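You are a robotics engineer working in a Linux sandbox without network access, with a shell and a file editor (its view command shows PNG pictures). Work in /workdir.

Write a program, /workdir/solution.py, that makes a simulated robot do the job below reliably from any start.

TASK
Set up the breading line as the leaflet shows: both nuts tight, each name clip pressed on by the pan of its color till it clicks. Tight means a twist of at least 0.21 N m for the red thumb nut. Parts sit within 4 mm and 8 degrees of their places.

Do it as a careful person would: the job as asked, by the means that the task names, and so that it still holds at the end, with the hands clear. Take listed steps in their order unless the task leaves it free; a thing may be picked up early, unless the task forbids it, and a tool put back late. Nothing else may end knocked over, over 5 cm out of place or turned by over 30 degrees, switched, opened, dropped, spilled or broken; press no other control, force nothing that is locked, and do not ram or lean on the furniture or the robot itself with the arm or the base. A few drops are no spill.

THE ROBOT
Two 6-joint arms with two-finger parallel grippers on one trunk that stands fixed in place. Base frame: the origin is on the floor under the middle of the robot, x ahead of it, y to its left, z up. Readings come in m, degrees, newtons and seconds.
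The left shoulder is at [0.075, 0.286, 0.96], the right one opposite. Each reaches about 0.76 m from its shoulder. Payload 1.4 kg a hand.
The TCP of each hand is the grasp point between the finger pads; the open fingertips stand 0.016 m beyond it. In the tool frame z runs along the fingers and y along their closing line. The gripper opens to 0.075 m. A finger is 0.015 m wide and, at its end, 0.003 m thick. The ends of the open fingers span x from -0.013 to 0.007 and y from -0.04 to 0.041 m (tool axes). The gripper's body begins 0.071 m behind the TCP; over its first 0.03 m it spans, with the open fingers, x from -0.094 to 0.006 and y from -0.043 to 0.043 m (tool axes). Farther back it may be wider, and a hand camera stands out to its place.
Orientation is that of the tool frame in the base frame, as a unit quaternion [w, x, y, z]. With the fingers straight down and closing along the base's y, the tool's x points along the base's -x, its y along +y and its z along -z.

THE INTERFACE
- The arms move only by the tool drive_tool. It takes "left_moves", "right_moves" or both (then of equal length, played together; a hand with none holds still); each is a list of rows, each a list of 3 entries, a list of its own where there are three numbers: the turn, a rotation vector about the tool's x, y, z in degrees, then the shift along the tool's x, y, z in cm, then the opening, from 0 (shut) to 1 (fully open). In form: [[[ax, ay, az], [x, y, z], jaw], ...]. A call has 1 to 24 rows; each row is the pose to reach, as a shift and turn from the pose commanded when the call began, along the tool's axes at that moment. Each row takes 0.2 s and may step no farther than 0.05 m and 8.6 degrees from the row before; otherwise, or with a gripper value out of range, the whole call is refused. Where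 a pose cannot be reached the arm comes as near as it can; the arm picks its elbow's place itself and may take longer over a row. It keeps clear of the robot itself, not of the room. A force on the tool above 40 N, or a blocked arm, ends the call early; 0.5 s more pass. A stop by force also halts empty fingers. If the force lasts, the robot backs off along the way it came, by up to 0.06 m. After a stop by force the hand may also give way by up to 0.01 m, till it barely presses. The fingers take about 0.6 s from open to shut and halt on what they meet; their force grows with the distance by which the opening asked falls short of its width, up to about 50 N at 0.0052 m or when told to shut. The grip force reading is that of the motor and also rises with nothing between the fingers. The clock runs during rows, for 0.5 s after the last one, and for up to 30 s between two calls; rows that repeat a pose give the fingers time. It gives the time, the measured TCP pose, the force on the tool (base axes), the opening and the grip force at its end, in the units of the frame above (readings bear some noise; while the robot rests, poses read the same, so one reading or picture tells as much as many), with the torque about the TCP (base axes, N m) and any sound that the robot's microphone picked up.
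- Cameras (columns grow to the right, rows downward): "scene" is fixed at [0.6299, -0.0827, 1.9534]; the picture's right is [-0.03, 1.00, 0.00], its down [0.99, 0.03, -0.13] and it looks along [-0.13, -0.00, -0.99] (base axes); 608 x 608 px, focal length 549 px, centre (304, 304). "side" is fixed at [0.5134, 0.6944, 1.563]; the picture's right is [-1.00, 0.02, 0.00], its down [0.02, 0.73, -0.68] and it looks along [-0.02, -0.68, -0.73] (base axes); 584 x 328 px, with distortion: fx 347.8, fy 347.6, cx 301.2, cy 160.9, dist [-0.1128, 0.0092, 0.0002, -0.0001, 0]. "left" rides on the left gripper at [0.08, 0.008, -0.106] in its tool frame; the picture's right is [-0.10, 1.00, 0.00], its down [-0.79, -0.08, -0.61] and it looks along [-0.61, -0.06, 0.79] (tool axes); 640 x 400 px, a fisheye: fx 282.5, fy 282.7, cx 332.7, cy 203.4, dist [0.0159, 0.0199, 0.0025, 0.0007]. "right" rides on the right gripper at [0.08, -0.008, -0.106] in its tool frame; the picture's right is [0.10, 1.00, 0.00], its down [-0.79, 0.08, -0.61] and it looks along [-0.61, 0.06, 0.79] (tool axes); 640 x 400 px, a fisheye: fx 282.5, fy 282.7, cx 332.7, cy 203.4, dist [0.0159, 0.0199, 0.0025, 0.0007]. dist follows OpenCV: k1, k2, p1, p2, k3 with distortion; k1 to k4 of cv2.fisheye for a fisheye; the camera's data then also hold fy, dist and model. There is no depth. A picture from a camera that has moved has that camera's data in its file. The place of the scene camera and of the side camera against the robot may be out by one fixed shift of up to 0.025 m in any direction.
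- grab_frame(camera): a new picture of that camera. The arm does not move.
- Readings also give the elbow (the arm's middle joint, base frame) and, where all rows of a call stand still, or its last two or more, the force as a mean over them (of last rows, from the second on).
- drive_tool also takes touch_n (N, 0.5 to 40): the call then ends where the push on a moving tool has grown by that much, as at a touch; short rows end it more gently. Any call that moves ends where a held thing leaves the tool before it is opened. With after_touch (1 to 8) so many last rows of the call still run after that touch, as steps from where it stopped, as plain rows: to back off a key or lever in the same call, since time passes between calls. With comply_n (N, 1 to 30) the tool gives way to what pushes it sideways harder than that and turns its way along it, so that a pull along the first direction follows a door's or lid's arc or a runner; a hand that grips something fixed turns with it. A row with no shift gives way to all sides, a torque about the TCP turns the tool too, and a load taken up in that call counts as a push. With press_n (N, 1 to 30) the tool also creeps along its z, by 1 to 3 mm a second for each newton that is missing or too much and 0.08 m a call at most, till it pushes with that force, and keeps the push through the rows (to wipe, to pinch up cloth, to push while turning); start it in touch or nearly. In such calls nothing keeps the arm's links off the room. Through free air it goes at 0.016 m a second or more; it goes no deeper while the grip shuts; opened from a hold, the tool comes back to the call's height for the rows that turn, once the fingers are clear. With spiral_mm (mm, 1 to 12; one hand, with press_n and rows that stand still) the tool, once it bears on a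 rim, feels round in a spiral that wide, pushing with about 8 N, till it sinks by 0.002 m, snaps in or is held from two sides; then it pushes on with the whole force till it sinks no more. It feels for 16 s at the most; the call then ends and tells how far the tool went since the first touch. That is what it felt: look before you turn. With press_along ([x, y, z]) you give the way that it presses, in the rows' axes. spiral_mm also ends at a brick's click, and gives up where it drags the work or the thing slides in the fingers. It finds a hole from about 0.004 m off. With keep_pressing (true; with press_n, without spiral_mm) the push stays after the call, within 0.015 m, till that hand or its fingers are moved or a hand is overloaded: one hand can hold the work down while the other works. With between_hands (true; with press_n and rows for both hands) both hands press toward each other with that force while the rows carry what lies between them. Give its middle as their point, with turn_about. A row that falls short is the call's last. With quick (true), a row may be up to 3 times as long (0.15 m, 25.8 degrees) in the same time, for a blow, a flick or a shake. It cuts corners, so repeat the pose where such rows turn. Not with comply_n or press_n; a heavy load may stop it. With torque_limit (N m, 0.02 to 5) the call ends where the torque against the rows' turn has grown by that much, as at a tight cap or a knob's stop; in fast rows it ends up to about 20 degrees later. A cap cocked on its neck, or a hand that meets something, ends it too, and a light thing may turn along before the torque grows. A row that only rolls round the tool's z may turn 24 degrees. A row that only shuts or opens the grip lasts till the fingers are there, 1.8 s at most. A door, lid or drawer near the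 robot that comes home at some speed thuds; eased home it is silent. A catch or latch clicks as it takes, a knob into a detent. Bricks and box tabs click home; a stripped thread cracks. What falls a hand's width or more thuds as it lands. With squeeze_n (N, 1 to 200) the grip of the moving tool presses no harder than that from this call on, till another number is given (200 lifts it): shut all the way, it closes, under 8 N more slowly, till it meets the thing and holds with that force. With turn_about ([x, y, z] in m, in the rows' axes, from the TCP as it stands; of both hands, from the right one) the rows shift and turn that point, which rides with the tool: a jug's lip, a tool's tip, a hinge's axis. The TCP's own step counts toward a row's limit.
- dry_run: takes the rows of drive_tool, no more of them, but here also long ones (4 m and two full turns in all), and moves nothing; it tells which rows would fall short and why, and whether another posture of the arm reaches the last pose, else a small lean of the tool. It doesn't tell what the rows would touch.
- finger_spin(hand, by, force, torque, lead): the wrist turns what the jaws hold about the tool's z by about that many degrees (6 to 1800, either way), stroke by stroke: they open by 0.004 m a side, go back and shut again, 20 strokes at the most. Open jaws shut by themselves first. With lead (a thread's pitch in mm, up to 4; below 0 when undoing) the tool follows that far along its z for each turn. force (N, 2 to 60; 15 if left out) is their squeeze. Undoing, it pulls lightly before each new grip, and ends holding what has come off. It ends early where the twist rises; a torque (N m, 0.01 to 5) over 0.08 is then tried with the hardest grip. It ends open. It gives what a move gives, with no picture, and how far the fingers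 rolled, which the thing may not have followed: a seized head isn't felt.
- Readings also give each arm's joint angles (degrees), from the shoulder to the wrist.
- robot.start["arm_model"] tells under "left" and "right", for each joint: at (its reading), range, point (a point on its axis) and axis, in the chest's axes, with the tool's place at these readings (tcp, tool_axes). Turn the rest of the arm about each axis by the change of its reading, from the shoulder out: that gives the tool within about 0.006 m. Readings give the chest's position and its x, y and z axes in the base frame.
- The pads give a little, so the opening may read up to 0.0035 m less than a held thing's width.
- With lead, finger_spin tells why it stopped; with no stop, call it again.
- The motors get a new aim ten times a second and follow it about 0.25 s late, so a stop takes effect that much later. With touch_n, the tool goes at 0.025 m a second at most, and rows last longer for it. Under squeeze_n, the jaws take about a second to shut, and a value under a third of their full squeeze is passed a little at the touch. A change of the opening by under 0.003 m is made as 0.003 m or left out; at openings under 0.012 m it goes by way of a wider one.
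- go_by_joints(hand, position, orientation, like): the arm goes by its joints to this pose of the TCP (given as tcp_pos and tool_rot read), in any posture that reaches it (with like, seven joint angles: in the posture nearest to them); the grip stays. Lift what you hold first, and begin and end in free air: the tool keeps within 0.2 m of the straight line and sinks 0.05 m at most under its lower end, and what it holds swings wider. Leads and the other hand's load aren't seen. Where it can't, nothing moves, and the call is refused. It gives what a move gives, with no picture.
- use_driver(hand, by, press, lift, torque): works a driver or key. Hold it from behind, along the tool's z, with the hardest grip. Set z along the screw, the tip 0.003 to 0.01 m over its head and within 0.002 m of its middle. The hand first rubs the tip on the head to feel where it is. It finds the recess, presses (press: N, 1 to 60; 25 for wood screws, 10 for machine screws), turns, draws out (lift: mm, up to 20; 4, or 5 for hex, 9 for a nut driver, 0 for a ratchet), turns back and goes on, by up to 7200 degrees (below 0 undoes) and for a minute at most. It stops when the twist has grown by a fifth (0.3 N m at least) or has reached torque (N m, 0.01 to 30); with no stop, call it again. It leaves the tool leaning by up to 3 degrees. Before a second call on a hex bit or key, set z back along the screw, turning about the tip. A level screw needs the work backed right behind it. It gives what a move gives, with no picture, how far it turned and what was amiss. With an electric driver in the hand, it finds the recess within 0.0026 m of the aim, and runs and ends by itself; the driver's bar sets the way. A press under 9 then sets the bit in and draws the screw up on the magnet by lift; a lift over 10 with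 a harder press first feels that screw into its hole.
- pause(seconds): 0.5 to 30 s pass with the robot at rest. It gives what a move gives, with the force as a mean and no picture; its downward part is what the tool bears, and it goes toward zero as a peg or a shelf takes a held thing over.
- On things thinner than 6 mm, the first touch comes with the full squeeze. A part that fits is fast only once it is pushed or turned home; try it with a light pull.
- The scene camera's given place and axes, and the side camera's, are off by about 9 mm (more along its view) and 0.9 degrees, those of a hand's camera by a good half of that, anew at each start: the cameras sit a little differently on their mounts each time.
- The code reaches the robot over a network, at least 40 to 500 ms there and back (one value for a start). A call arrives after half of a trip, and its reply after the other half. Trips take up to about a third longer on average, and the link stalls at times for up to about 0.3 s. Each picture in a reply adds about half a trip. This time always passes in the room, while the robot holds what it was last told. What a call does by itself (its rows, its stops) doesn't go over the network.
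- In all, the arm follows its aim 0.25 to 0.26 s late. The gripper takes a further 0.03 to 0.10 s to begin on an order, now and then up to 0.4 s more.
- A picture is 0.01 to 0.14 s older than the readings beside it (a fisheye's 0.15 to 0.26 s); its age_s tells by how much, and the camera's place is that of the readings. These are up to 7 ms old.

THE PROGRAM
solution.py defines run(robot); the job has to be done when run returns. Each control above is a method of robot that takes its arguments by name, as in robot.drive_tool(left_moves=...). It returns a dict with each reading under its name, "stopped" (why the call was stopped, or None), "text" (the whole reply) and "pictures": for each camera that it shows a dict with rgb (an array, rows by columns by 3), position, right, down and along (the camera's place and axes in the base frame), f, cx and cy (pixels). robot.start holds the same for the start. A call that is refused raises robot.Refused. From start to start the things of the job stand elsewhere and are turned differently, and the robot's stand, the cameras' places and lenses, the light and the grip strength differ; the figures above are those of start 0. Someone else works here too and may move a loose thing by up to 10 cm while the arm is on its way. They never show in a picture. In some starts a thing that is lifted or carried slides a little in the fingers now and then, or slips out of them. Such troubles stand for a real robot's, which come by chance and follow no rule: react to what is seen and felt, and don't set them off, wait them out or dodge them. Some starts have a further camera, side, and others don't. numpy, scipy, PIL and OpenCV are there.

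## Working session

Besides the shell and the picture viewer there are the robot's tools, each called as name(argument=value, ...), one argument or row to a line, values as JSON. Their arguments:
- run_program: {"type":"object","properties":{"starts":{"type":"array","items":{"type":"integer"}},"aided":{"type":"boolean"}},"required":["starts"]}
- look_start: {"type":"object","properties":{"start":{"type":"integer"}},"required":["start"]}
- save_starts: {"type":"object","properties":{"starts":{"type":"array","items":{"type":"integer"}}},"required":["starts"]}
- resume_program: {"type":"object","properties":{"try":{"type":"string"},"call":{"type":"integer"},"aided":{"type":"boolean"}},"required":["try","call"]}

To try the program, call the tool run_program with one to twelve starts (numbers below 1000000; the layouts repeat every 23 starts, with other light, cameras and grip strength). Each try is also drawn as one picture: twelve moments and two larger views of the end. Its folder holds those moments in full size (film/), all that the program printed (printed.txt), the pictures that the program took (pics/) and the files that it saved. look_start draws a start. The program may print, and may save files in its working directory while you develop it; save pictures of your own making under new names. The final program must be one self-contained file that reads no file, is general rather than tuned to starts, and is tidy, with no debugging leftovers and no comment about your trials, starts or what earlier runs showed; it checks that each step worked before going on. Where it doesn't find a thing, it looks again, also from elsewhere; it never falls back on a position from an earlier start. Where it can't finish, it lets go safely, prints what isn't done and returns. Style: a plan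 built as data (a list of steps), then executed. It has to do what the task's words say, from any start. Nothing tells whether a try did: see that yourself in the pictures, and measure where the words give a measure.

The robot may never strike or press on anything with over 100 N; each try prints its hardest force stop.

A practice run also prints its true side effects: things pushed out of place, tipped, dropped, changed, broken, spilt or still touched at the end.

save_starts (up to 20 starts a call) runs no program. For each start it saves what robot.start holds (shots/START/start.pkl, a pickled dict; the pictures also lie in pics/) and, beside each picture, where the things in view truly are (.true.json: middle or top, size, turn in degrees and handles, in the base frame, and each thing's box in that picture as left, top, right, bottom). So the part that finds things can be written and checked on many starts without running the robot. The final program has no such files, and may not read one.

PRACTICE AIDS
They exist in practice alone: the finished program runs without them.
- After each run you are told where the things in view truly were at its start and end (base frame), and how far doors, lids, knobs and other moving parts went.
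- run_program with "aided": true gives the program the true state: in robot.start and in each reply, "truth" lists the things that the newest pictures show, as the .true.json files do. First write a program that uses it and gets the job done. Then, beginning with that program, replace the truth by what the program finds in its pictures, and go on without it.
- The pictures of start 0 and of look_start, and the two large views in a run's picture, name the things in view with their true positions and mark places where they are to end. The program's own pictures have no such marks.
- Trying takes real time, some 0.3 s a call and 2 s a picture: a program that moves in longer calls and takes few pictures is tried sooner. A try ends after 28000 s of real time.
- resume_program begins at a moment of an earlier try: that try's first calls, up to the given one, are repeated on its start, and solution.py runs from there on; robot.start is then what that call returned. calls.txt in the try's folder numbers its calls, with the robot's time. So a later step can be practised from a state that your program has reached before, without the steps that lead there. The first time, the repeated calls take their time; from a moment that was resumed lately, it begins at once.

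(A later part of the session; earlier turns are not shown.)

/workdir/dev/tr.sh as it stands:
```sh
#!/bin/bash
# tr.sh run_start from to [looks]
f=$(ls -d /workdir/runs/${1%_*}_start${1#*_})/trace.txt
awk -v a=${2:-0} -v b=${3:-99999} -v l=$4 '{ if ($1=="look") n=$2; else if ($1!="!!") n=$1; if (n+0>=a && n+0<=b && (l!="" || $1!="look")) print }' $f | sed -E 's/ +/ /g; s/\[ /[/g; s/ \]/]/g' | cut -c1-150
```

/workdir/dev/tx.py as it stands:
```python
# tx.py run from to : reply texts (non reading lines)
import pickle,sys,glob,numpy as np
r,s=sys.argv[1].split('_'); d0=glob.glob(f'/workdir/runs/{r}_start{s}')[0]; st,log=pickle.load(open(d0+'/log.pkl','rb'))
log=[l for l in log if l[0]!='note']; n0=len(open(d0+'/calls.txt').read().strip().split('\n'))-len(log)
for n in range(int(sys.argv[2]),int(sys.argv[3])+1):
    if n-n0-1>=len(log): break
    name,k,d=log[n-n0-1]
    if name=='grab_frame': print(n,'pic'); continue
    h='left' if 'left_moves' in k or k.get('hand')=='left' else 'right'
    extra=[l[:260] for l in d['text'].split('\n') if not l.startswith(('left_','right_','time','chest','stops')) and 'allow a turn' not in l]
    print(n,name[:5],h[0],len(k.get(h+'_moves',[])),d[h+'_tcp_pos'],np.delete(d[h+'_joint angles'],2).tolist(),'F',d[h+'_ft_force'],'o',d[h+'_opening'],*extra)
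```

```bash
cd /workdir && for s in 117 120 121 128 131; do echo == $s; dev/tr.sh 042_$s 0 9999 | grep -v stroke | grep -B4 -A4 '^!!' | grep -v "recover $" | cut -c1-135; done
```

```text
== 117
1031 2922s pick -> open 3.0 off [-0.1 1.3 0.5 0.2 -0. 0.3] 0.52/110
1040 2945s close_in -> bridge 2 (-52.5 1.7 z63.6 yaw-180.0 tilt0.7) 0.69/110 TRUE(-53 2 z62 yaw0 tilt1)
1043 2951s let_go bridge 2 (-50.9 4.2 z51.3 yaw179.6 tilt0.8) 0.68/90 TRUE(-50 4 z50 yaw0 tilt1)
1047 2958s let_go -> bridge 2 (-50.7 3.9 z50.1 yaw179.6 tilt0.3) 0.68/140 TRUE(-50 4 z50 yaw0 tilt0)
!! Trouble in 'set the drip bridges over the joints': the bridge 2 does not sit right
1053 2976s recover -> 0.89 0.79 0.83 0.72
1053 2976s move bridge 2 left p20 h0 t0 cost 0.3 seat
1064 3004s pick -> open 3.0 off [-0.1 0.6 -0. 0.6 0. -0.3] 0.67/113
--
1078 3032s let_go -> bridge 2 (-51.2 1.8 z50.7 yaw179.7 tilt1.1) 0.58/135 TRUE(-52 3 z50 yaw0 tilt0)
1078 3032s move crumbs clip right p10 h0 t0 cost 0.2 seat
1090 3064s pick -> open 19.1 off [0.6 -0.2 -0.8 0.1 0.2 0.6] 0.81/45
1101 3091s close_in -> crumbs clip (104.0 -96.1 z68.3 yaw0.1 tilt0.2) 0.86/46 TRUE(102 -96 z67 yaw-179 tilt1)
!! SND 1108 ['heard: snap']
1109 3108s press_home -> True [-2.7, -1.1, -0.2]
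1109 3108s let_go crumbs clip (106.4 -97.4 z60.6 yaw0.1 tilt1.1) 0.80/46 TRUE(106 -97 z58 yaw-180 tilt1)
1113 3114s let_go -> crumbs clip (106.3 -97.5 z59.1 yaw0.2 tilt0.2) 0.85/75 TRUE(106 -97 z58 yaw-180 tilt0)
1113 3114s move starch clip left p-12 h0 t0 cost 0.4 seat
1130 3158s pick -> open 19.1 off [0.4 -0.2 0.5 -0.2 0. -0.1] 0.74/44
1144 3192s close_in -> starch clip (-104.6 -96.6 z67.6 yaw179.6 tilt0.7) 0.75/44 TRUE(-106 -97 z68 yaw0 tilt2)
1147 3197s next_offset -> [1.5 0.] after [0. 0. 4.6] TRUE(-106 -99 z63 yaw0 tilt1)
1155 3212s close_in -> starch clip (-102.3 -96.8 z65.8 yaw179.8 tilt1.1) 0.77/44 TRUE(-102 -97 z66 yaw0 tilt1)
!! SND 1163 ['heard: snap']
1164 3232s press_home -> True [-0.4, 1.5, 1.0]
1164 3232s let_go starch clip (-104.2 -98.1 z58.6 yaw179.8 tilt1.9) 0.78/44 TRUE(-104 -98 z58 yaw0 tilt0)
1168 3238s let_go -> starch clip (-104.3 -97.6 z58.4 yaw179.6 tilt0.3) 0.74/48 TRUE(-104 -98 z58 yaw0 tilt0)
1168 3238s move egg clip left p0 h1 t0 cost 4.7 seat
1178 3263s pick -> open 51.2 off [0.1 0.1 0.8 0.5 0.6 -0.3] 0.73/60
1186 3281s close_in -> egg clip (0.4 -97.1 z66.3 yaw179.8 tilt0.8) 0.74/60 TRUE(1 -96 z65 yaw0 tilt1)
!! SND 1193 ['heard: snap']
1194 3299s press_home -> True [-2.1, 0.5, -0.5]
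1194 3299s let_go egg clip (0.4 -98.1 z60.2 yaw179.8 tilt1.1) 0.91/60 TRUE(1 -97 z58 yaw0 tilt0)
1198 3305s let_go -> egg clip (0.8 -97.3 z58.6 yaw179.9 tilt1.7) 0.91/75 TRUE(1 -97 z58 yaw0 tilt0)
1198 3305s move cup right p65 h0 t0 cost 13.4 spot 0.57 -0.33 0.74
== 120
 906 2431s screw_down -> nut 2 (-110.2 98.0 z62.1 yaw0.0 tilt0.0) 0.08/60 TRUE(-111 97 z64 yaw-139 tilt0)
 906 2431s screw_down nut 2
 926 2482s screw_down -> nut 2 (-109.8 97.7 z64.4 yaw-0.0 tilt0.1) 0.69/60 TRUE(-111 97 z64 yaw-151 tilt0)
 926 2482s move orange pan left p20 h7 t0 cost 0.8 seat
!! Trouble in 'hang the pans in the frame': the orange pan is not where it was expected
 934 2506s recover -> 0.87 0.88 0.79 0.79 0.77 0.82 0.82 0.86 0.77 0.81 0.58
 934 2506s move white pan left p20 h2 t0 cost 0.9 seat
 949 2546s pick -> open 8.4 off [-0.4 -0.4 -0.8 -0.2 -4.6 0.1] 0.78/257
--
1164 3013s let_go -> bridge 1 (-51.8 -1.4 z50.3 yaw0.1 tilt0.2) 0.53/131 TRUE(-51 -3 z50 yaw-179 tilt0)
1164 3013s move egg clip left p20 h0 t0 cost 0.3 seat
1179 3051s pick -> open 19.2 off [1.5 0.1 0.2 -0.3 -0.5 -0.2] 0.60/39
1194 3081s close_in -> egg clip (1.2 -97.2 z66.5 yaw-179.5 tilt1.0) 0.72/39 TRUE(2 -97 z66 yaw1 tilt1)
!! SND 1201 ['heard: snap']
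1202 3097s press_home -> True [-0.2, -0.3, 0.5]
1202 3097s let_go egg clip (0.5 -98.1 z59.3 yaw-179.6 tilt1.8) 0.67/39 TRUE(1 -98 z58 yaw1 tilt0)
1206 3102s let_go -> egg clip (0.8 -97.7 z57.6 yaw-179.3 tilt0.3) 0.72/50 TRUE(1 -98 z58 yaw1 tilt0)
1206 3102s move crumbs clip right p10 h0 t0 cost 0.6 seat
1221 3140s pick -> open 19.2 off [-0.4 0.1 0.1 -0.4 0.6 0.2] 0.76/44
1233 3163s close_in -> crumbs clip (103.4 -96.7 z67.6 yaw-0.5 tilt0.9) 0.78/45 TRUE(104 -97 z66 yaw-180 tilt1)
!! SND 1240 ['heard: snap']
1241 3179s press_home -> True [-0.5, 0.7, 0.8]
1241 3179s let_go crumbs clip (105.8 -97.9 z59.7 yaw-0.4 tilt0.8) 0.70/45 TRUE(106 -98 z58 yaw-180 tilt0)
1245 3184s let_go -> crumbs clip (105.2 -97.5 z57.9 yaw-0.4 tilt0.7) 0.72/79 TRUE(106 -98 z58 yaw-180 tilt0)
1245 3184s move starch clip right p28 h0 t0 cost 1.1 seat
1256 3206s pick -> open 19.2 off [0.6 -0.2 0.8 0.9 0.4 0.4] 0.58/42
1270 3236s close_in -> starch clip (-106.8 -97.6 z68.1 yaw179.8 tilt1.6) 0.78/42 TRUE(-104 -99 z67 yaw1 tilt2)
!! SND 1278 ['heard: snap']
1279 3254s press_home -> True [0.2, 3.4, 0.4]
1279 3254s let_go starch clip (-106.4 -97.8 z59.6 yaw179.8 tilt1.6) 0.79/42 TRUE(-104 -99 z58 yaw1 tilt1)
1283 3259s let_go -> starch clip (-106.5 -97.5 z57.5 yaw180.0 tilt0.7) 0.77/77 TRUE(-104 -99 z58 yaw1 tilt0)
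1283 3259s move cup right p41 h0 t0 cost 6.7 seat
== 121
 349 802s let_go -> nut 2 (108.7 98.5 z71.1 yaw45.0 tilt0.2) 0.80/50 TRUE(110 98 z71 yaw25 tilt0)
 349 802s screw_down nut 1
 455 1119s screw_down -> nut 1 (-109.9 98.3 z66.6 yaw-0.0 tilt0.0) 0.78/55 TRUE(-110 98 z67 yaw-85 tilt0)
 455 1119s screw_down nut 1
!! STOP 525 stopped in row 21 (right hand): the held thing left the tool; the commanded pose is now th
!! Trouble in 'tighten the thumb nuts': the right arm was stopped: stopped in row 21 (right hand): the held thing left the tool; the co
 530 1344s recover -> 0.84 0.85 0.80 0.80 0.76 0.84 0.82 0.89 0.83 0.92 0.63
 530 1344s screw_down nut 1
 569 1457s screw_down -> nut 1 (-110.0 98.5 z63.7 yaw0.0 tilt0.0) 0.75/55 TRUE(-110 98 z64 yaw137 tilt0)
 569 1457s screw_down nut 2
 673 1766s screw_down -> nut 2 (110.5 97.7 z67.4 yaw0.0 tilt0.0) 0.81/52 TRUE(110 98 z67 yaw127 tilt0)
 673 1766s screw_down nut 2
!! STOP 750 stopped in row 21 (right hand): the held thing left the tool; the commanded pose is now th
!! Trouble in 'tighten the thumb nuts': the right arm was stopped: stopped in row 21 (right hand): the held thing left the tool; the co
 756 2005s recover -> 0.84 0.85 0.80 0.80 0.77 0.84 0.82 0.89 0.82 0.92 0.64
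 756 2005s screw_down nut 2
 833 2225s screw_down -> nut 2 (109.6 97.8 z64.4 yaw-0.0 tilt0.0) 0.79/54 TRUE(110 98 z64 yaw-9 tilt0)
--
 938 2499s let_go yellow pan (358.6 28.8 z12.4 yaw89.4 tilt1.2) 0.72/112 TRUE(356 17 z-1 yaw90 tilt3)
 942 2504s let_go -> yellow pan (360.4 24.6 z1.0 yaw89.3 tilt0.5) 0.61/297 TRUE(356 16 z0 yaw90 tilt0)
 942 2504s move yellow pan right p28 h13 t0 cost 2.1 seat
 956 2540s pick -> open 8.4 off [-0.2 0.5 -1. -4.6 0.7 0.3] 0.77/256
!! STOP 957 stopped in row 8 (right hand): the held thing left the tool; the commanded pose is now the
!! Trouble in 'hang the pans in the frame': the right arm was stopped: stopped in row 8 (right hand): the held thing left the tool; the
 963 2558s recover -> 0.86 0.80 0.77 0.84 0.83 0.89 0.82 0.92 0.64
 963 2558s move yellow pan right p20 h12 t0 cost 2.0 seat
 974 2586s pick -> open 8.4 off [0.2 -0.9 -0.4 4.8 -0.3 0.1] 0.75/280
--
1008 2665s close_in -> sifting grid (308.9 64.9 z7.2 yaw-90.7 tilt0.4) 0.61/733 TRUE(308 45 z2 yaw-73 tilt12)
1009 2668s let_go sifting grid (308.9 64.9 z7.2 yaw-90.7 tilt0.4) 0.61/733 TRUE(309 45 z-1 yaw-73 tilt12)
1013 2674s let_go -> sifting grid (311.3 57.5 z0.5 yaw-91.2 tilt1.1) 0.52/750 TRUE(309 41 z0 yaw-73 tilt0)
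1013 2674s move sifting grid right p10 h0 t0 cost 1.2 seat
!! Trouble in 'lay the grids in their pans': the sifting grid is not where it was expected
1022 2702s recover -> 0.80 0.77 0.84 0.83 0.89 0.82 0.92 0.63
1022 2702s move sifting grid right p20 h1 t0 cost 3.4 seat
1033 2733s pick -> open 21.1 off [-0.3 -0.9 -0. 0.2 -0.1 -0.1] 0.79/808
--
1140 2957s let_go -> bridge 1 (51.9 -1.5 z49.7 yaw179.8 tilt0.5) 0.64/127 TRUE(52 -2 z50 yaw0 tilt0)
1140 2957s move starch clip right p10 h0 t0 cost 1.7 seat
1150 2982s pick -> open 19.2 off [0.8 0.1 0.4 -0.2 0.5 0.] 0.89/43
1160 3004s close_in -> starch clip (-105.1 -98.8 z66.1 yaw-0.6 tilt1.3) 0.80/43 TRUE(-106 -99 z66 yaw-1 tilt1)
!! SND 1167 ['heard: snap']
1168 3019s press_home -> True [-1.1, 0.6, 1.1]
1168 3019s let_go starch clip (-104.8 -97.8 z58.9 yaw-0.6 tilt1.7) 0.72/43 TRUE(-105 -99 z58 yaw-1 tilt0)
1172 3025s let_go -> starch clip (-104.6 -98.1 z57.4 yaw-0.6 tilt0.4) 0.86/56 TRUE(-105 -98 z58 yaw-1 tilt0)
1172 3025s move egg clip right p28 h0 t0 cost 1.3 seat
1182 3045s pick -> open 19.2 off [-0.1 -0.1 0.9 0.3 -0.4 0.2] 0.63/41
1191 3064s close_in -> egg clip (0.7 -98.7 z67.7 yaw0.9 tilt0.7) 0.66/41 TRUE(-1 -99 z68 yaw-179 tilt0)
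!! SND 1199 ['heard: snap']
1200 3082s press_home -> True [-3.4, -0.1, -0.2]
1200 3082s let_go egg clip (0.7 -97.7 z59.1 yaw1.0 tilt1.3) 0.57/41 TRUE(0 -98 z58 yaw-179 tilt1)
1204 3087s let_go -> egg clip (1.0 -97.9 z57.6 yaw0.9 tilt0.5) 0.73/53 TRUE(0 -98 z58 yaw-179 tilt0)
1204 3087s move crumbs clip right p35 h0 t0 cost 5.9 seat
1215 3111s pick -> open 19.2 off [0.3 0. -0.5 -0. -0.2 0.] 0.71/33
1223 3128s close_in -> crumbs clip (106.0 -99.0 z67.1 yaw-0.2 tilt0.7) 0.62/34 TRUE(105 -99 z67 yaw-180 tilt1)
!! SND 1231 ['heard: snap']
!! SND 1232 ['heard: pop']
1232 3145s press_home -> True [-1.0, 0.1, 1.0]
1232 3145s let_go crumbs clip (105.9 -97.7 z59.6 yaw-0.2 tilt1.2) 0.55/35 TRUE(105 -98 z58 yaw-180 tilt1)
!! SND 1234 ['heard: snap']
1236 3151s let_go -> crumbs clip (105.9 -98.4 z58.0 yaw-0.1 tilt0.3) 0.70/72 TRUE(105 -98 z58 yaw-180 tilt0)
1236 3151s move cup right p28 h0 t0 cost 1.0 seat
1248 3176s pick -> open 38.6 off [-0. -0.1 -1.1 0.3 1.9 0.] 0.57/71
1254 3190s close_in -> cup (188.3 27.6 z66.5 yaw-60.1 tilt0.1) 0.84/68 TRUE(187 27 z66 yaw145 tilt1)
== 128
 40 151s close_in -> draining grid (478.6 -19.8 z7.4 yaw-171.3 tilt0.5) 0.72/263 TRUE(475 -22 z9 yaw8 tilt0)
 41 154s let_go draining grid (478.6 -19.8 z7.4 yaw-171.3 tilt0.5) 0.72/263 TRUE(475 -23 z0 yaw8 tilt0)
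 45 159s let_go -> draining grid (478.9 -20.6 z-1.4 yaw-171.5 tilt0.4) 0.72/349 TRUE(475 -23 z0 yaw8 tilt0)
 45 159s move bridge 2 right p10 h0 t0 cost 6.5 spot 0.44 -0.39 0.74
!! Trouble in 'bring the frame within reach': the bridge 2 is not where it was expected
 53 178s recover -> 0.85 0.79 0.81 0.77 0.74 0.77 0.84 0.78 0.88 0.88 0.76 0.79 0.89 0.61
 53 178s move bridge 2 right p41 h0 t0 cost 8.8 spot 0.58 -0.48 0.74
 64 221s pick -> open 3.0 off [-0.1 -0.9 1.2 -0.7 -0. 0.] 0.65/104
--
 986 2698s let_go -> bridge 2 (-54.3 -2.2 z49.9 yaw-179.7 tilt0.5) 0.63/136 TRUE(-54 -2 z50 yaw0 tilt0)
 986 2698s move starch clip left p10 h0 t0 cost 0.1 seat
 999 2732s pick -> open 19.2 off [-0.2 0.2 0. -0.7 -0.1 -0.1] 0.90/42
1008 2751s close_in -> starch clip (-103.7 -96.5 z66.9 yaw-179.7 tilt0.6) 0.77/42 TRUE(-104 -96 z67 yaw0 tilt0)
!! SND 1014 ['heard: snap']
1015 2765s press_home -> True [-1.0, 1.3, 0.5]
1015 2765s let_go starch clip (-104.9 -98.0 z59.4 yaw-179.8 tilt1.4) 0.55/42 TRUE(-105 -97 z58 yaw0 tilt0)
1019 2770s let_go -> starch clip (-104.5 -97.9 z58.2 yaw-179.7 tilt0.9) 0.87/64 TRUE(-105 -97 z58 yaw0 tilt0)
1019 2770s move egg clip left p10 h0 t0 cost 0.1 seat
1031 2796s pick -> open 19.2 off [-0.1 -0. 0.4 0.1 0.1 0.1] 0.86/42
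1046 2826s close_in -> egg clip (2.1 -97.7 z66.4 yaw0.4 tilt0.6) 0.87/42 TRUE(2 -98 z66 yaw-180 tilt1)
!! SND 1052 ['heard: snap']
1053 2840s press_home -> True [-2.5, 2.5, -0.5]
1053 2840s let_go egg clip (0.4 -98.2 z59.0 yaw0.3 tilt1.5) 0.84/42 TRUE(-0 -98 z58 yaw-180 tilt0)
1057 2845s let_go -> egg clip (0.7 -97.7 z57.6 yaw0.5 tilt0.4) 0.88/55 TRUE(-0 -98 z58 yaw-180 tilt0)
1057 2845s move crumbs clip left p20 h0 t0 cost 0.7 seat
1067 2868s pick -> open 19.2 off [0.7 -0.1 0.9 0.3 -0.5 -0.2] 0.82/41
1078 2893s close_in -> crumbs clip (106.5 -97.4 z67.7 yaw179.7 tilt0.2) 0.83/42 TRUE(106 -98 z68 yaw0 tilt0)
!! SND 1085 ['heard: snap']
1086 2909s press_home -> True [-2.2, 3.1, 0.3]
1086 2909s let_go crumbs clip (105.1 -98.3 z59.1 yaw179.7 tilt0.8) 0.76/42 TRUE(105 -99 z58 yaw0 tilt0)
1090 2914s let_go -> crumbs clip (105.7 -98.0 z57.4 yaw179.7 tilt0.5) 0.80/62 TRUE(105 -99 z58 yaw0 tilt0)
1090 2914s move cup right p10 h9 t0 cost 0.1 seat
!! Trouble in 'stand the fork cup in its hole': the cup is not where it was expected
1105 2948s close_in -> cup (358.9 -56.3 z10.3 yaw88.5 tilt0.3) 0.28/51 TRUE(356 -60 z10 yaw138 tilt1)
1106 2951s let_go cup (358.9 -56.3 z10.3 yaw88.5 tilt0.3) 0.28/51 TRUE(353 -63 z0 yaw138 tilt1)
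1110 2957s let_go -> cup (355.2 -60.9 z0.8 yaw88.6 tilt0.2) 0.38/75 TRUE(353 -63 z0 yaw139 tilt0)
--
1126 2992s pick -> open 38.1 off [-0.1 -0.3 1.3 0. -0.6 -0.] 0.47/50
1130 3002s close_in -> cup (186.6 30.6 z65.8 yaw45.1 tilt0.3) 0.86/61 TRUE(188 29 z67 yaw94 tilt1)
1133 3009s let_go cup (185.8 36.6 z7.7 yaw44.7 tilt1.4) 0.16/26 TRUE(188 29 z7 yaw93 tilt11)
1137 3015s let_go -> cup (188.3 27.5 z5.5 yaw44.9 tilt7.4) 0.79/62 TRUE(188 28 z5 yaw93 tilt10)
!! Trouble in 'stand the fork cup in its hole': the cup does not sit right
1143 3028s recover -> 
1143 3028s move cup right p20 h4 t0 cost 0.7 seat
1155 3056s pick -> open 38.1 off [-0.3 -0.7 -1.5 1.1 -0.7 -0.] 0.87/35
1161 3067s close_in -> cup (187.4 28.8 z62.3 yaw45.1 tilt0.6) 0.83/72 TRUE(188 26 z63 yaw93 tilt1)
1164 3075s let_go cup (185.3 36.7 z7.8 yaw45.1 tilt1.3) 0.25/34 TRUE(188 28 z8 yaw93 tilt10)
1168 3081s let_go -> cup (187.5 27.0 z5.7 yaw44.7 tilt7.5) 0.79/67 TRUE(188 28 z5 yaw93 tilt9)
!! Trouble in 'stand the fork cup in its hole': the cup does not sit right
1174 3094s recover -> 
1174 3094s move cup right p20 h4 t0 cost 0.7 seat
1190 3131s pick -> open 38.1 off [0.7 0.8 1. 0.8 0.1 0.] 0.87/30
== 131
 137 359s close_in -> guard (173.9 0.2 z66.7 yaw-89.6 tilt0.7) 0.72/161 TRUE(176 -1 z63 yaw-90 tilt1)
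 138 361s let_go guard (173.9 0.2 z66.7 yaw-89.6 tilt0.7) 0.72/161 TRUE(177 1 z58 yaw-90 tilt0)
 142 367s let_go -> guard (174.5 2.5 z58.2 yaw-89.8 tilt0.2) 0.64/189 TRUE(177 1 z58 yaw-90 tilt0)
 142 367s move egg clip left p10 h0 t0 cost 5.2 spot 0.44 0.23 0.74
!! Trouble in 'bring the frame within reach': the egg clip is not where it was expected
 153 407s recover -> 0.86 0.80 0.84 0.76 0.76 0.82 0.77 0.89 0.88 0.89 0.82 0.88 0.53
 153 407s move egg clip left p41 h0 t0 cost 8.4 spot 0.44 0.23 0.74
 163 443s pick -> open 19.1 off [0.4 -0.2 0.1 -0.5 -0.4 -0.2] 0.75/32
--
1068 2819s pick -> open 19.1 off [0.1 -0. 0.2 0.1 -0.1 0.1] 0.82/43
1079 2844s close_in -> crumbs clip (103.3 -97.6 z67.9 yaw179.6 tilt0.8) 0.86/43 TRUE(102 -98 z67 yaw-1 tilt1)
1082 2848s next_offset -> [1.5 0.] after [0. 0. 7.] TRUE(103 -99 z64 yaw-1 tilt1)
1089 2860s close_in -> crumbs clip (105.5 -96.5 z70.0 yaw-180.0 tilt0.6) 0.88/43 TRUE(104 -97 z69 yaw0 tilt0)
!! SND 1098 ['heard: snap']
1099 2879s press_home -> True [-2.7, -1.5, 0.2]
1099 2879s let_go crumbs clip (106.7 -97.9 z60.5 yaw-180.0 tilt1.7) 0.82/43 TRUE(105 -98 z58 yaw0 tilt0)
1103 2884s let_go -> crumbs clip (106.1 -97.6 z58.8 yaw-179.9 tilt0.1) 0.85/58 TRUE(105 -98 z58 yaw0 tilt0)
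1103 2884s move starch clip right p20 h0 t0 cost 0.3 seat
--
1185 3037s next_offset -> [0. -1.5] after [0.5 1.5 6.3] TRUE(-106 -96 z63 yaw0 tilt1)
1191 3046s close_in -> starch clip (-106.1 -99.3 z69.2 yaw179.9 tilt1.4) 0.90/41 TRUE(-107 -99 z68 yaw-1 tilt1)
1194 3050s next_offset -> [2.5 0.5] after [0. -1.5 7.1] TRUE(-106 -99 z64 yaw-1 tilt2)
1209 3077s close_in -> starch clip (-103.5 -96.8 z68.8 yaw-179.5 tilt1.3) 0.89/41 TRUE(-104 -96 z67 yaw0 tilt2)
!! SND 1217 ['heard: snap']
1218 3094s press_home -> True [0.3, 1.5, 1.2]
1218 3094s let_go starch clip (-104.1 -97.7 z60.4 yaw-179.4 tilt1.7) 0.85/41 TRUE(-105 -97 z58 yaw0 tilt0)
1222 3100s let_go -> starch clip (-104.7 -97.7 z58.4 yaw-179.6 tilt0.4) 0.91/71 TRUE(-105 -97 z58 yaw0 tilt0)
1222 3100s move egg clip left p28 h0 t0 cost 3.4 seat
1243 3148s pick -> open 19.1 off [-1.6 -0.3 0.8 -0.2 0.3 -0.2] 0.76/44
1252 3166s close_in -> egg clip (0.9 -97.0 z67.9 yaw179.8 tilt0.8) 0.81/45 TRUE(-2 -96 z68 yaw0 tilt1)
1255 3171s next_offset -> [1.5 0.] after [0. 0. 5.7] TRUE(-3 -97 z64 yaw0 tilt2)
1261 3180s close_in -> egg clip (2.2 -97.3 z68.3 yaw179.5 tilt1.3) 0.82/44 TRUE(-0 -97 z68 yaw0 tilt2)
!! SND 1270 ['heard: snap']
1271 3199s press_home -> True [-2.2, 1.1, 2.5]
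1271 3199s let_go egg clip (1.9 -98.4 z59.2 yaw179.4 tilt2.0) 0.77/45 TRUE(-0 -97 z58 yaw-1 tilt0)
1275 3205s let_go -> egg clip (1.2 -97.9 z57.6 yaw179.6 tilt0.8) 0.81/51 TRUE(-0 -97 z58 yaw-1 tilt0)
1275 3205s move cup right p20 h0 t0 cost 0.7 seat
```

```bash
cd /workdir && for s in 134 123 124 126 127; do echo == $s; dev/tr.sh 042_$s 0 9999 | grep -v "stroke\|SND" | grep -B4 -A2 '^!!' | grep -v "recover $" | cut -c1-135; done | awk '!/^--/' | head -120; grep -h SND runs/042*/trace.txt | cut -d' ' -f4- | sort | uniq -c
```

```text
== 134
 340 729s close_in -> guard (-8.0 97.0 z85.0 yaw0.3 tilt0.4) 0.55/117 TRUE(1 106 z75 yaw-180 tilt9)
 345 737s next_offset -> [2. -1.5] after [-8. 0.5 13.1] TRUE(1 103 z58 yaw-180 tilt10)
 353 750s close_in -> guard (3.7 96.1 z87.3 yaw0.0 tilt1.0) 0.59/118 TRUE(13 104 z79 yaw-180 tilt9)
 356 755s next_offset -> [1.5 1.5] after [2. -1.5 23.6] TRUE(12 103 z73 yaw-180 tilt9)
!! Trouble in 'set the splash guard on its studs': the guard does not go onto its seat
 362 769s close_in -> guard (-146.5 -33.5 z67.6 yaw-89.7 tilt0.4) 0.55/122 TRUE(-139 -41 z62 yaw90 tilt9)
 373 792s recover -> 0.90 0.87 0.85 0.79 0.77 0.85 0.83 0.88 0.87 0.75 0.90 0.83 0.53
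 376 805s look_down_on -> 
 376 805s check_guard -> guard (-141.6 -45.4 z57.7 yaw92.1 tilt0.3) 0.43/202 TRUE(-142 -43 z58 yaw91 tilt0)
 376 805s move guard left p28 h3 t0 cost 1.2 seat
!! Trouble in 'set the splash guard on its studs': the guard is not where it was expected
 387 842s recover -> 0.89 0.87 0.85 0.78 0.77 0.85 0.83 0.87 0.87 0.75 0.90 0.83 0.52
== 123
 767 1944s screw_down nut 2
 816 2068s screw_down -> nut 2 (110.1 98.0 z64.0 yaw-0.0 tilt0.0) 0.71/55 TRUE(110 98 z64 yaw162 tilt0)
 816 2068s move white pan left p10 h2 t0 cost 0.6 seat
 830 2099s pick -> open 8.5 off [-0.8 1. 0.1 0.7 -4.4 -0.] 0.85/244
!! STOP 831 stopped in row 22 (left hand): the held thing left the tool; the commanded pose is now the
!! Trouble in 'hang the pans in the frame': the left arm was stopped: stopped in row 22 (left hand): the held thing left the tool; the 
 837 2118s recover -> 0.17 0.81 0.86 0.70 0.72 0.81 0.79 0.89 0.84 0.76 0.61
 837 2118s move white pan left p20 h2 t0 cost 1.0 seat
!! Trouble in 'hang the pans in the frame': the white pan is not where it was expected
 846 2151s recover -> 0.18 0.81 0.86 0.70 0.72 0.81 0.79 0.88 0.84 0.77 0.62
 846 2151s move white pan left p20 h12 t0 cost 1.5 seat
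!! Trouble in 'hang the pans in the frame': the white pan is not where it was expected
 855 2180s recover -> 0.18 0.81 0.86 0.70 0.72 0.81 0.79 0.88 0.84 0.76 0.62
 883 2243s close_in -> orange pan (104.2 -2.5 z59.0 yaw-0.2 tilt2.1) 0.68/306 TRUE(103 -2 z55 yaw-180 tilt2)
 886 2249s let_go orange pan (105.9 3.7 z30.7 yaw0.2 tilt0.4) 0.70/267 TRUE(103 3 z29 yaw-180 tilt1)
 890 2254s let_go -> orange pan (107.9 1.7 z11.5 yaw0.1 tilt0.2) 0.74/329 TRUE(106 1 z11 yaw-180 tilt0)
 890 2254s move white pan left p20 h7 t0 cost 1.5 seat
!! Trouble in 'hang the pans in the frame': the white pan is not where it was expected
 899 2278s recover -> 0.17 0.82 0.70 0.72 0.81 0.79 0.89 0.84 0.78 0.61
 899 2278s move white pan left p10 h7 t0 cost 2.2 seat
!! Trouble in 'hang the pans in the frame': the white pan is not where it was expected
 908 2305s recover -> 0.18 0.82 0.70 0.72 0.81 0.79 0.89 0.84 0.77 0.62
 908 2305s move white pan left p10 h4 t0 cost 2.3 seat
!! Trouble in 'hang the pans in the frame': the white pan is not where it was expected
 917 2334s recover -> 0.17 0.82 0.70 0.72 0.81 0.79 0.89 0.84 0.77 0.61
!! NOT DONE hang the pans in the frame
 917 2334s end
== 124
 773 1980s screw_down -> nut 2 (109.5 97.8 z69.2 yaw0.0 tilt0.0) 0.72/57 TRUE(110 99 z69 yaw31 tilt0)
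 773 1980s screw_down nut 2
 852 2217s screw_down -> nut 2 (109.5 97.7 z66.5 yaw-0.0 tilt0.1) 0.75/58 TRUE(110 99 z66 yaw-17 tilt0)
 852 2217s screw_down nut 2
!! STOP 923 stopped in row 15 (right hand): the held thing left the tool; the commanded pose is now th
!! Trouble in 'tighten the thumb nuts': the right arm was stopped: stopped in row 15 (right hand): the held thing left the tool; the co
 929 2449s recover -> 0.86 0.86 0.86 0.80 0.79 0.87 0.81 0.85 0.83 0.90 0.85
 929 2449s screw_down nut 2
!! Trouble in 'tighten the thumb nuts': the fingers did not close on the nut 2
 946 2497s recover -> 0.86 0.86 0.86 0.80 0.79 0.87 0.80 0.85 0.83 0.90 0.85
== 126
 160 466s close_in -> guard (-142.0 1.6 z63.7 yaw89.3 tilt0.4) 0.71/162 TRUE(-145 2 z63 yaw89 tilt1)
 161 470s let_go guard (-142.0 1.6 z63.7 yaw89.3 tilt0.4) 0.71/162 TRUE(-145 3 z58 yaw89 tilt0)
 165 476s let_go -> guard (-142.2 3.5 z57.7 yaw89.3 tilt0.1) 0.64/174 TRUE(-145 3 z58 yaw89 tilt0)
 165 476s tow_frame left p41 h12 from 0.666 0.022 -77 to 0.577 0.020 -79
!! Trouble in 'bring the frame within reach': the left arm was stopped: out of reach
 188 542s recover -> 0.89 0.83 0.87 0.72 0.73 0.81 0.79 0.88 0.88 0.82 0.82 0.89 0.68
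 360 980s held_fast -> True nut 2 (-110.5 97.9 z73.3 yaw-75.4 tilt0.7) 0.76/41 TRUE(-110 97 z71 yaw132 tilt0)
 360 980s let_go nut 2 (-110.5 97.9 z73.3 yaw-75.4 tilt0.7) 0.76/41 TRUE(-110 97 z71 yaw132 tilt0)
 364 986s let_go -> nut 2 (-109.6 97.8 z72.5 yaw-75.0 tilt0.4) 0.79/56 TRUE(-110 97 z71 yaw132 tilt0)
 364 986s move nut 1 right p28 h1 t0 cost 1.1 seat
!! Trouble in 'set the thumb nuts on the studs': the nut 1 is not where it was expected
 375 1019s recover -> 0.90 0.83 0.87 0.74 0.74 0.81 0.81 0.88 0.82 0.82 0.90 0.68
1120 3171s close_in -> draining grid (-0.8 -1.4 z62.8 yaw-179.7 tilt0.9) 0.68/584 TRUE(-0 -2 z65 yaw-179 tilt1)
1123 3178s let_go draining grid (-1.1 -1.3 z21.5 yaw180.0 tilt0.4) 0.68/300 TRUE(-0 -2 z24 yaw-179 tilt0)
1127 3185s let_go -> draining grid (-1.6 -1.8 z11.0 yaw179.8 tilt0.4) 0.73/305 TRUE(-0 -3 z15 yaw-179 tilt0)
1127 3185s move sifting grid right p35 h2 t0 cost 7.8 seat
!! Trouble in 'lay the grids in their pans': the fingers do not get round the sifting grid
1174 3330s recover -> 0.73 0.81 0.81 0.82 0.82 0.90 0.68
== 127
1088 2714s close_in -> sifting grid (425.3 149.3 z7.8 yaw118.6 tilt0.4) 0.67/636 TRUE(425 147 z6 yaw-61 tilt12)
1089 2716s let_go sifting grid (425.3 149.3 z7.8 yaw118.6 tilt0.4) 0.67/636 TRUE(423 147 z2 yaw-60 tilt12)
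1093 2721s let_go -> sifting grid (420.3 158.2 z-0.4 yaw112.1 tilt0.6) 0.49/752 TRUE(422 151 z-1 yaw-58 tilt6)
1093 2721s move sifting grid right p28 h2 t0 cost 1.1 seat
!! Trouble in 'lay the grids in their pans': the sifting grid is not where it was expected
1102 2743s recover -> 0.75 0.76 0.76 0.37 0.86 0.88 0.83
1161 2874s close_in -> bridge 1 (53.6 0.0 z63.4 yaw-0.3 tilt0.8) 0.68/149 TRUE(53 -1 z60 yaw-180 tilt2)
1164 2879s let_go bridge 1 (52.2 1.7 z54.6 yaw-0.3 tilt0.4) 0.69/150 TRUE(52 1 z52 yaw-180 tilt1)
1168 2885s let_go -> bridge 1 (51.9 1.4 z51.0 yaw-0.2 tilt0.4) 0.67/159 TRUE(52 1 z50 yaw-180 tilt0)
1168 2885s move bridge 2 right p28 h1 t0 cost 3.3 seat
!! Trouble in 'set the drip bridges over the joints': the bridge 2 is not where it was expected
1190 2947s recover -> 0.76 0.74 0.87 0.88 0.83
1229 3024s next_offset -> [0.5 -3.] after [-0.5 3. 6.6] TRUE(-54 5 z55 yaw-180 tilt0)
1236 3036s close_in -> bridge 2 (-51.8 -3.3 z61.8 yaw179.6 tilt0.9) 0.58/123 TRUE(-52 -3 z60 yaw179 tilt1)
1239 3041s let_go bridge 2 (-50.7 -2.8 z52.3 yaw180.0 tilt0.2) 0.56/112 TRUE(-51 -3 z51 yaw-180 tilt0)
1243 3047s let_go -> bridge 2 (-50.6 -3.6 z51.1 yaw179.8 tilt0.4) 0.62/167 TRUE(-51 -3 z50 yaw-180 tilt0)
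!! Trouble in 'set the drip bridges over the joints': the bridge 2 does not sit right
1249 3061s recover -> 0.76 0.87 0.88 0.83
      1 ['heard: pop']
     28 ['heard: snap']
```

```bash
cd /workdir && export OMP_NUM_THREADS=1 OPENBLAS_NUM_THREADS=1; dev/tr.sh 042_134 215 430 | cut -c1-135; python dev/tx.py 042_126 176 183 | cut -c1-420
```

```text
 226 545s close_in -> guard (-4.3 96.7 z83.0 yaw-0.0 tilt0.6) 0.54/120 TRUE(3 106 z72 yaw179 tilt9)
 230 551s next_offset -> [3. 0.] after [-3. 0. 15.1] TRUE(2 104 z58 yaw179 tilt10)
 250 587s close_in -> guard (2.6 96.1 z85.6 yaw-0.0 tilt1.0) 0.54/119 TRUE(10 105 z77 yaw179 tilt9)
 253 592s next_offset -> [-5.5 0.] after [3. 0. 23.] TRUE(10 105 z73 yaw179 tilt9)
 266 611s close_in -> guard (-4.1 96.3 z82.8 yaw0.3 tilt1.4) 0.52/119 TRUE(4 107 z75 yaw179 tilt8)
 269 616s next_offset -> [-1.5 1.5] after [-5.5 0. 23.8] TRUE(4 107 z73 yaw179 tilt8)
 284 640s close_in -> guard (-1.8 101.5 z84.9 yaw-0.4 tilt0.5) 0.52/120 TRUE(7 108 z76 yaw179 tilt9)
 287 644s next_offset -> [5.5 0.] after [-1.5 1.5 23.6] TRUE(7 108 z72 yaw179 tilt9)
 304 672s close_in -> guard (4.3 96.6 z85.1 yaw0.3 tilt1.2) 0.53/118 TRUE(14 108 z74 yaw-180 tilt10)
 307 676s next_offset -> [-1.5 -1.5] after [5.5 0. 24.4] TRUE(14 108 z72 yaw-180 tilt10)
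 322 701s close_in -> guard (-0.3 96.2 z85.6 yaw0.1 tilt0.2) 0.57/117 TRUE(8 104 z77 yaw-180 tilt9)
 325 705s next_offset -> [-8. 0.5] after [-1.5 -1.5 24.3] TRUE(8 104 z73 yaw-180 tilt9)
 340 729s close_in -> guard (-8.0 97.0 z85.0 yaw0.3 tilt0.4) 0.55/117 TRUE(1 106 z75 yaw-180 tilt9)
 345 737s next_offset -> [2. -1.5] after [-8. 0.5 13.1] TRUE(1 103 z58 yaw-180 tilt10)
 353 750s close_in -> guard (3.7 96.1 z87.3 yaw0.0 tilt1.0) 0.59/118 TRUE(13 104 z79 yaw-180 tilt9)
 356 755s next_offset -> [1.5 1.5] after [2. -1.5 23.6] TRUE(12 103 z73 yaw-180 tilt9)
!! Trouble in 'set the splash guard on its studs': the guard does not go onto its seat
 358 759s recover 
 362 769s close_in -> guard (-146.5 -33.5 z67.6 yaw-89.7 tilt0.4) 0.55/122 TRUE(-139 -41 z62 yaw90 tilt9)
 363 772s let_go guard (-146.5 -33.5 z67.6 yaw-89.7 tilt0.4) 0.55/122 TRUE(-141 -43 z58 yaw90 tilt9)
 367 777s let_go -> guard (-144.0 -36.4 z57.7 yaw-88.8 tilt0.3) 0.47/186 TRUE(-142 -43 z58 yaw91 tilt0)
 373 792s recover -> 0.90 0.87 0.85 0.79 0.77 0.85 0.83 0.88 0.87 0.75 0.90 0.83 0.53
 376 805s look_down_on -> 
 376 805s check_guard -> guard (-141.6 -45.4 z57.7 yaw92.1 tilt0.3) 0.43/202 TRUE(-142 -43 z58 yaw91 tilt0)
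 376 805s move guard left p28 h3 t0 cost 1.2 seat
!! Trouble in 'set the splash guard on its studs': the guard is not where it was expected
 381 827s recover 
 387 842s recover -> 0.89 0.87 0.85 0.78 0.77 0.85 0.83 0.87 0.87 0.75 0.90 0.83 0.52
 390 856s look_down_on -> 
 390 856s check_guard -> guard (-141.9 -44.8 z58.0 yaw92.2 tilt0.1) 0.41/219 TRUE(-142 -43 z58 yaw91 tilt0)
 390 856s move guard left p20 h6 t0 cost 2.2 seat
 405 896s pick -> open 3.6 off [0.2 0. -0. 0.1 0.4 -0.1] 0.60/121
 421 927s close_in -> guard (0.4 97.4 z79.0 yaw0.0 tilt0.8) 0.58/117 TRUE(1 101 z76 yaw0 tilt2)
 426 935s let_go guard (0.1 98.5 z64.8 yaw0.1 tilt2.4) 0.63/111 TRUE(1 101 z62 yaw0 tilt0)
 430 941s let_go -> guard (-0.2 98.2 z59.4 yaw-0.2 tilt1.6) 0.58/186 TRUE(1 100 z58 yaw0 tilt0)
 430 941s move nut 1 right p-12 h8 t0 cost 0.2 seat
176 drive l 9 [0.5972, -0.0135, 0.8645] [24.3, 72.8, 22.5, 52.3, 57.0, -44.4] F [2.1, -0.9, 0.4] o 0.0534
177 drive l 7 [0.5973, -0.0151, 0.8662] [24.4, 72.9, 21.9, 52.6, 57.0, -44.4] F [-3.5, 1.1, 0.3] o 0.0534
178 pic
179 drive l 15 [0.5928, -0.01, 0.8536] [24.2, 74.8, 20.0, 55.0, 57.0, -45.5] F [-4.6, 1.1, 2.2] o 0.0534
180 drive l 8 [0.5878, -0.0023, 0.8323] [23.7, 75.8, 22.0, 54.9, 57.0, -45.0] F [5.1, -2.2, -1.4] o 0.0534
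181 drive l 14 [0.5965, -0.0059, 0.857] [23.7, 75.8, 17.3, 56.3, 56.8, -44.9] F [-2.0, 1.2, 0.1] o 0.0534 left hand out of reach, approached as far as the arm can: row 2 (row 2: the arm is stretched; short by 0.011 m and 1.0 degrees)
182 go_by l 0 [0.5965, -0.0051, 0.8597] [23.5, 75.8, 16.7, 56.9, 56.7, -44.9] F [-1.9, 0.5, 0.2] o 0.0534
183 drive l 4 [0.5985, -0.0061, 0.8644] [23.6, 75.8, 16.0, 56.8, 56.7, -44.9] F [-0.8, 0.5, 0.6] o 0.0534
```

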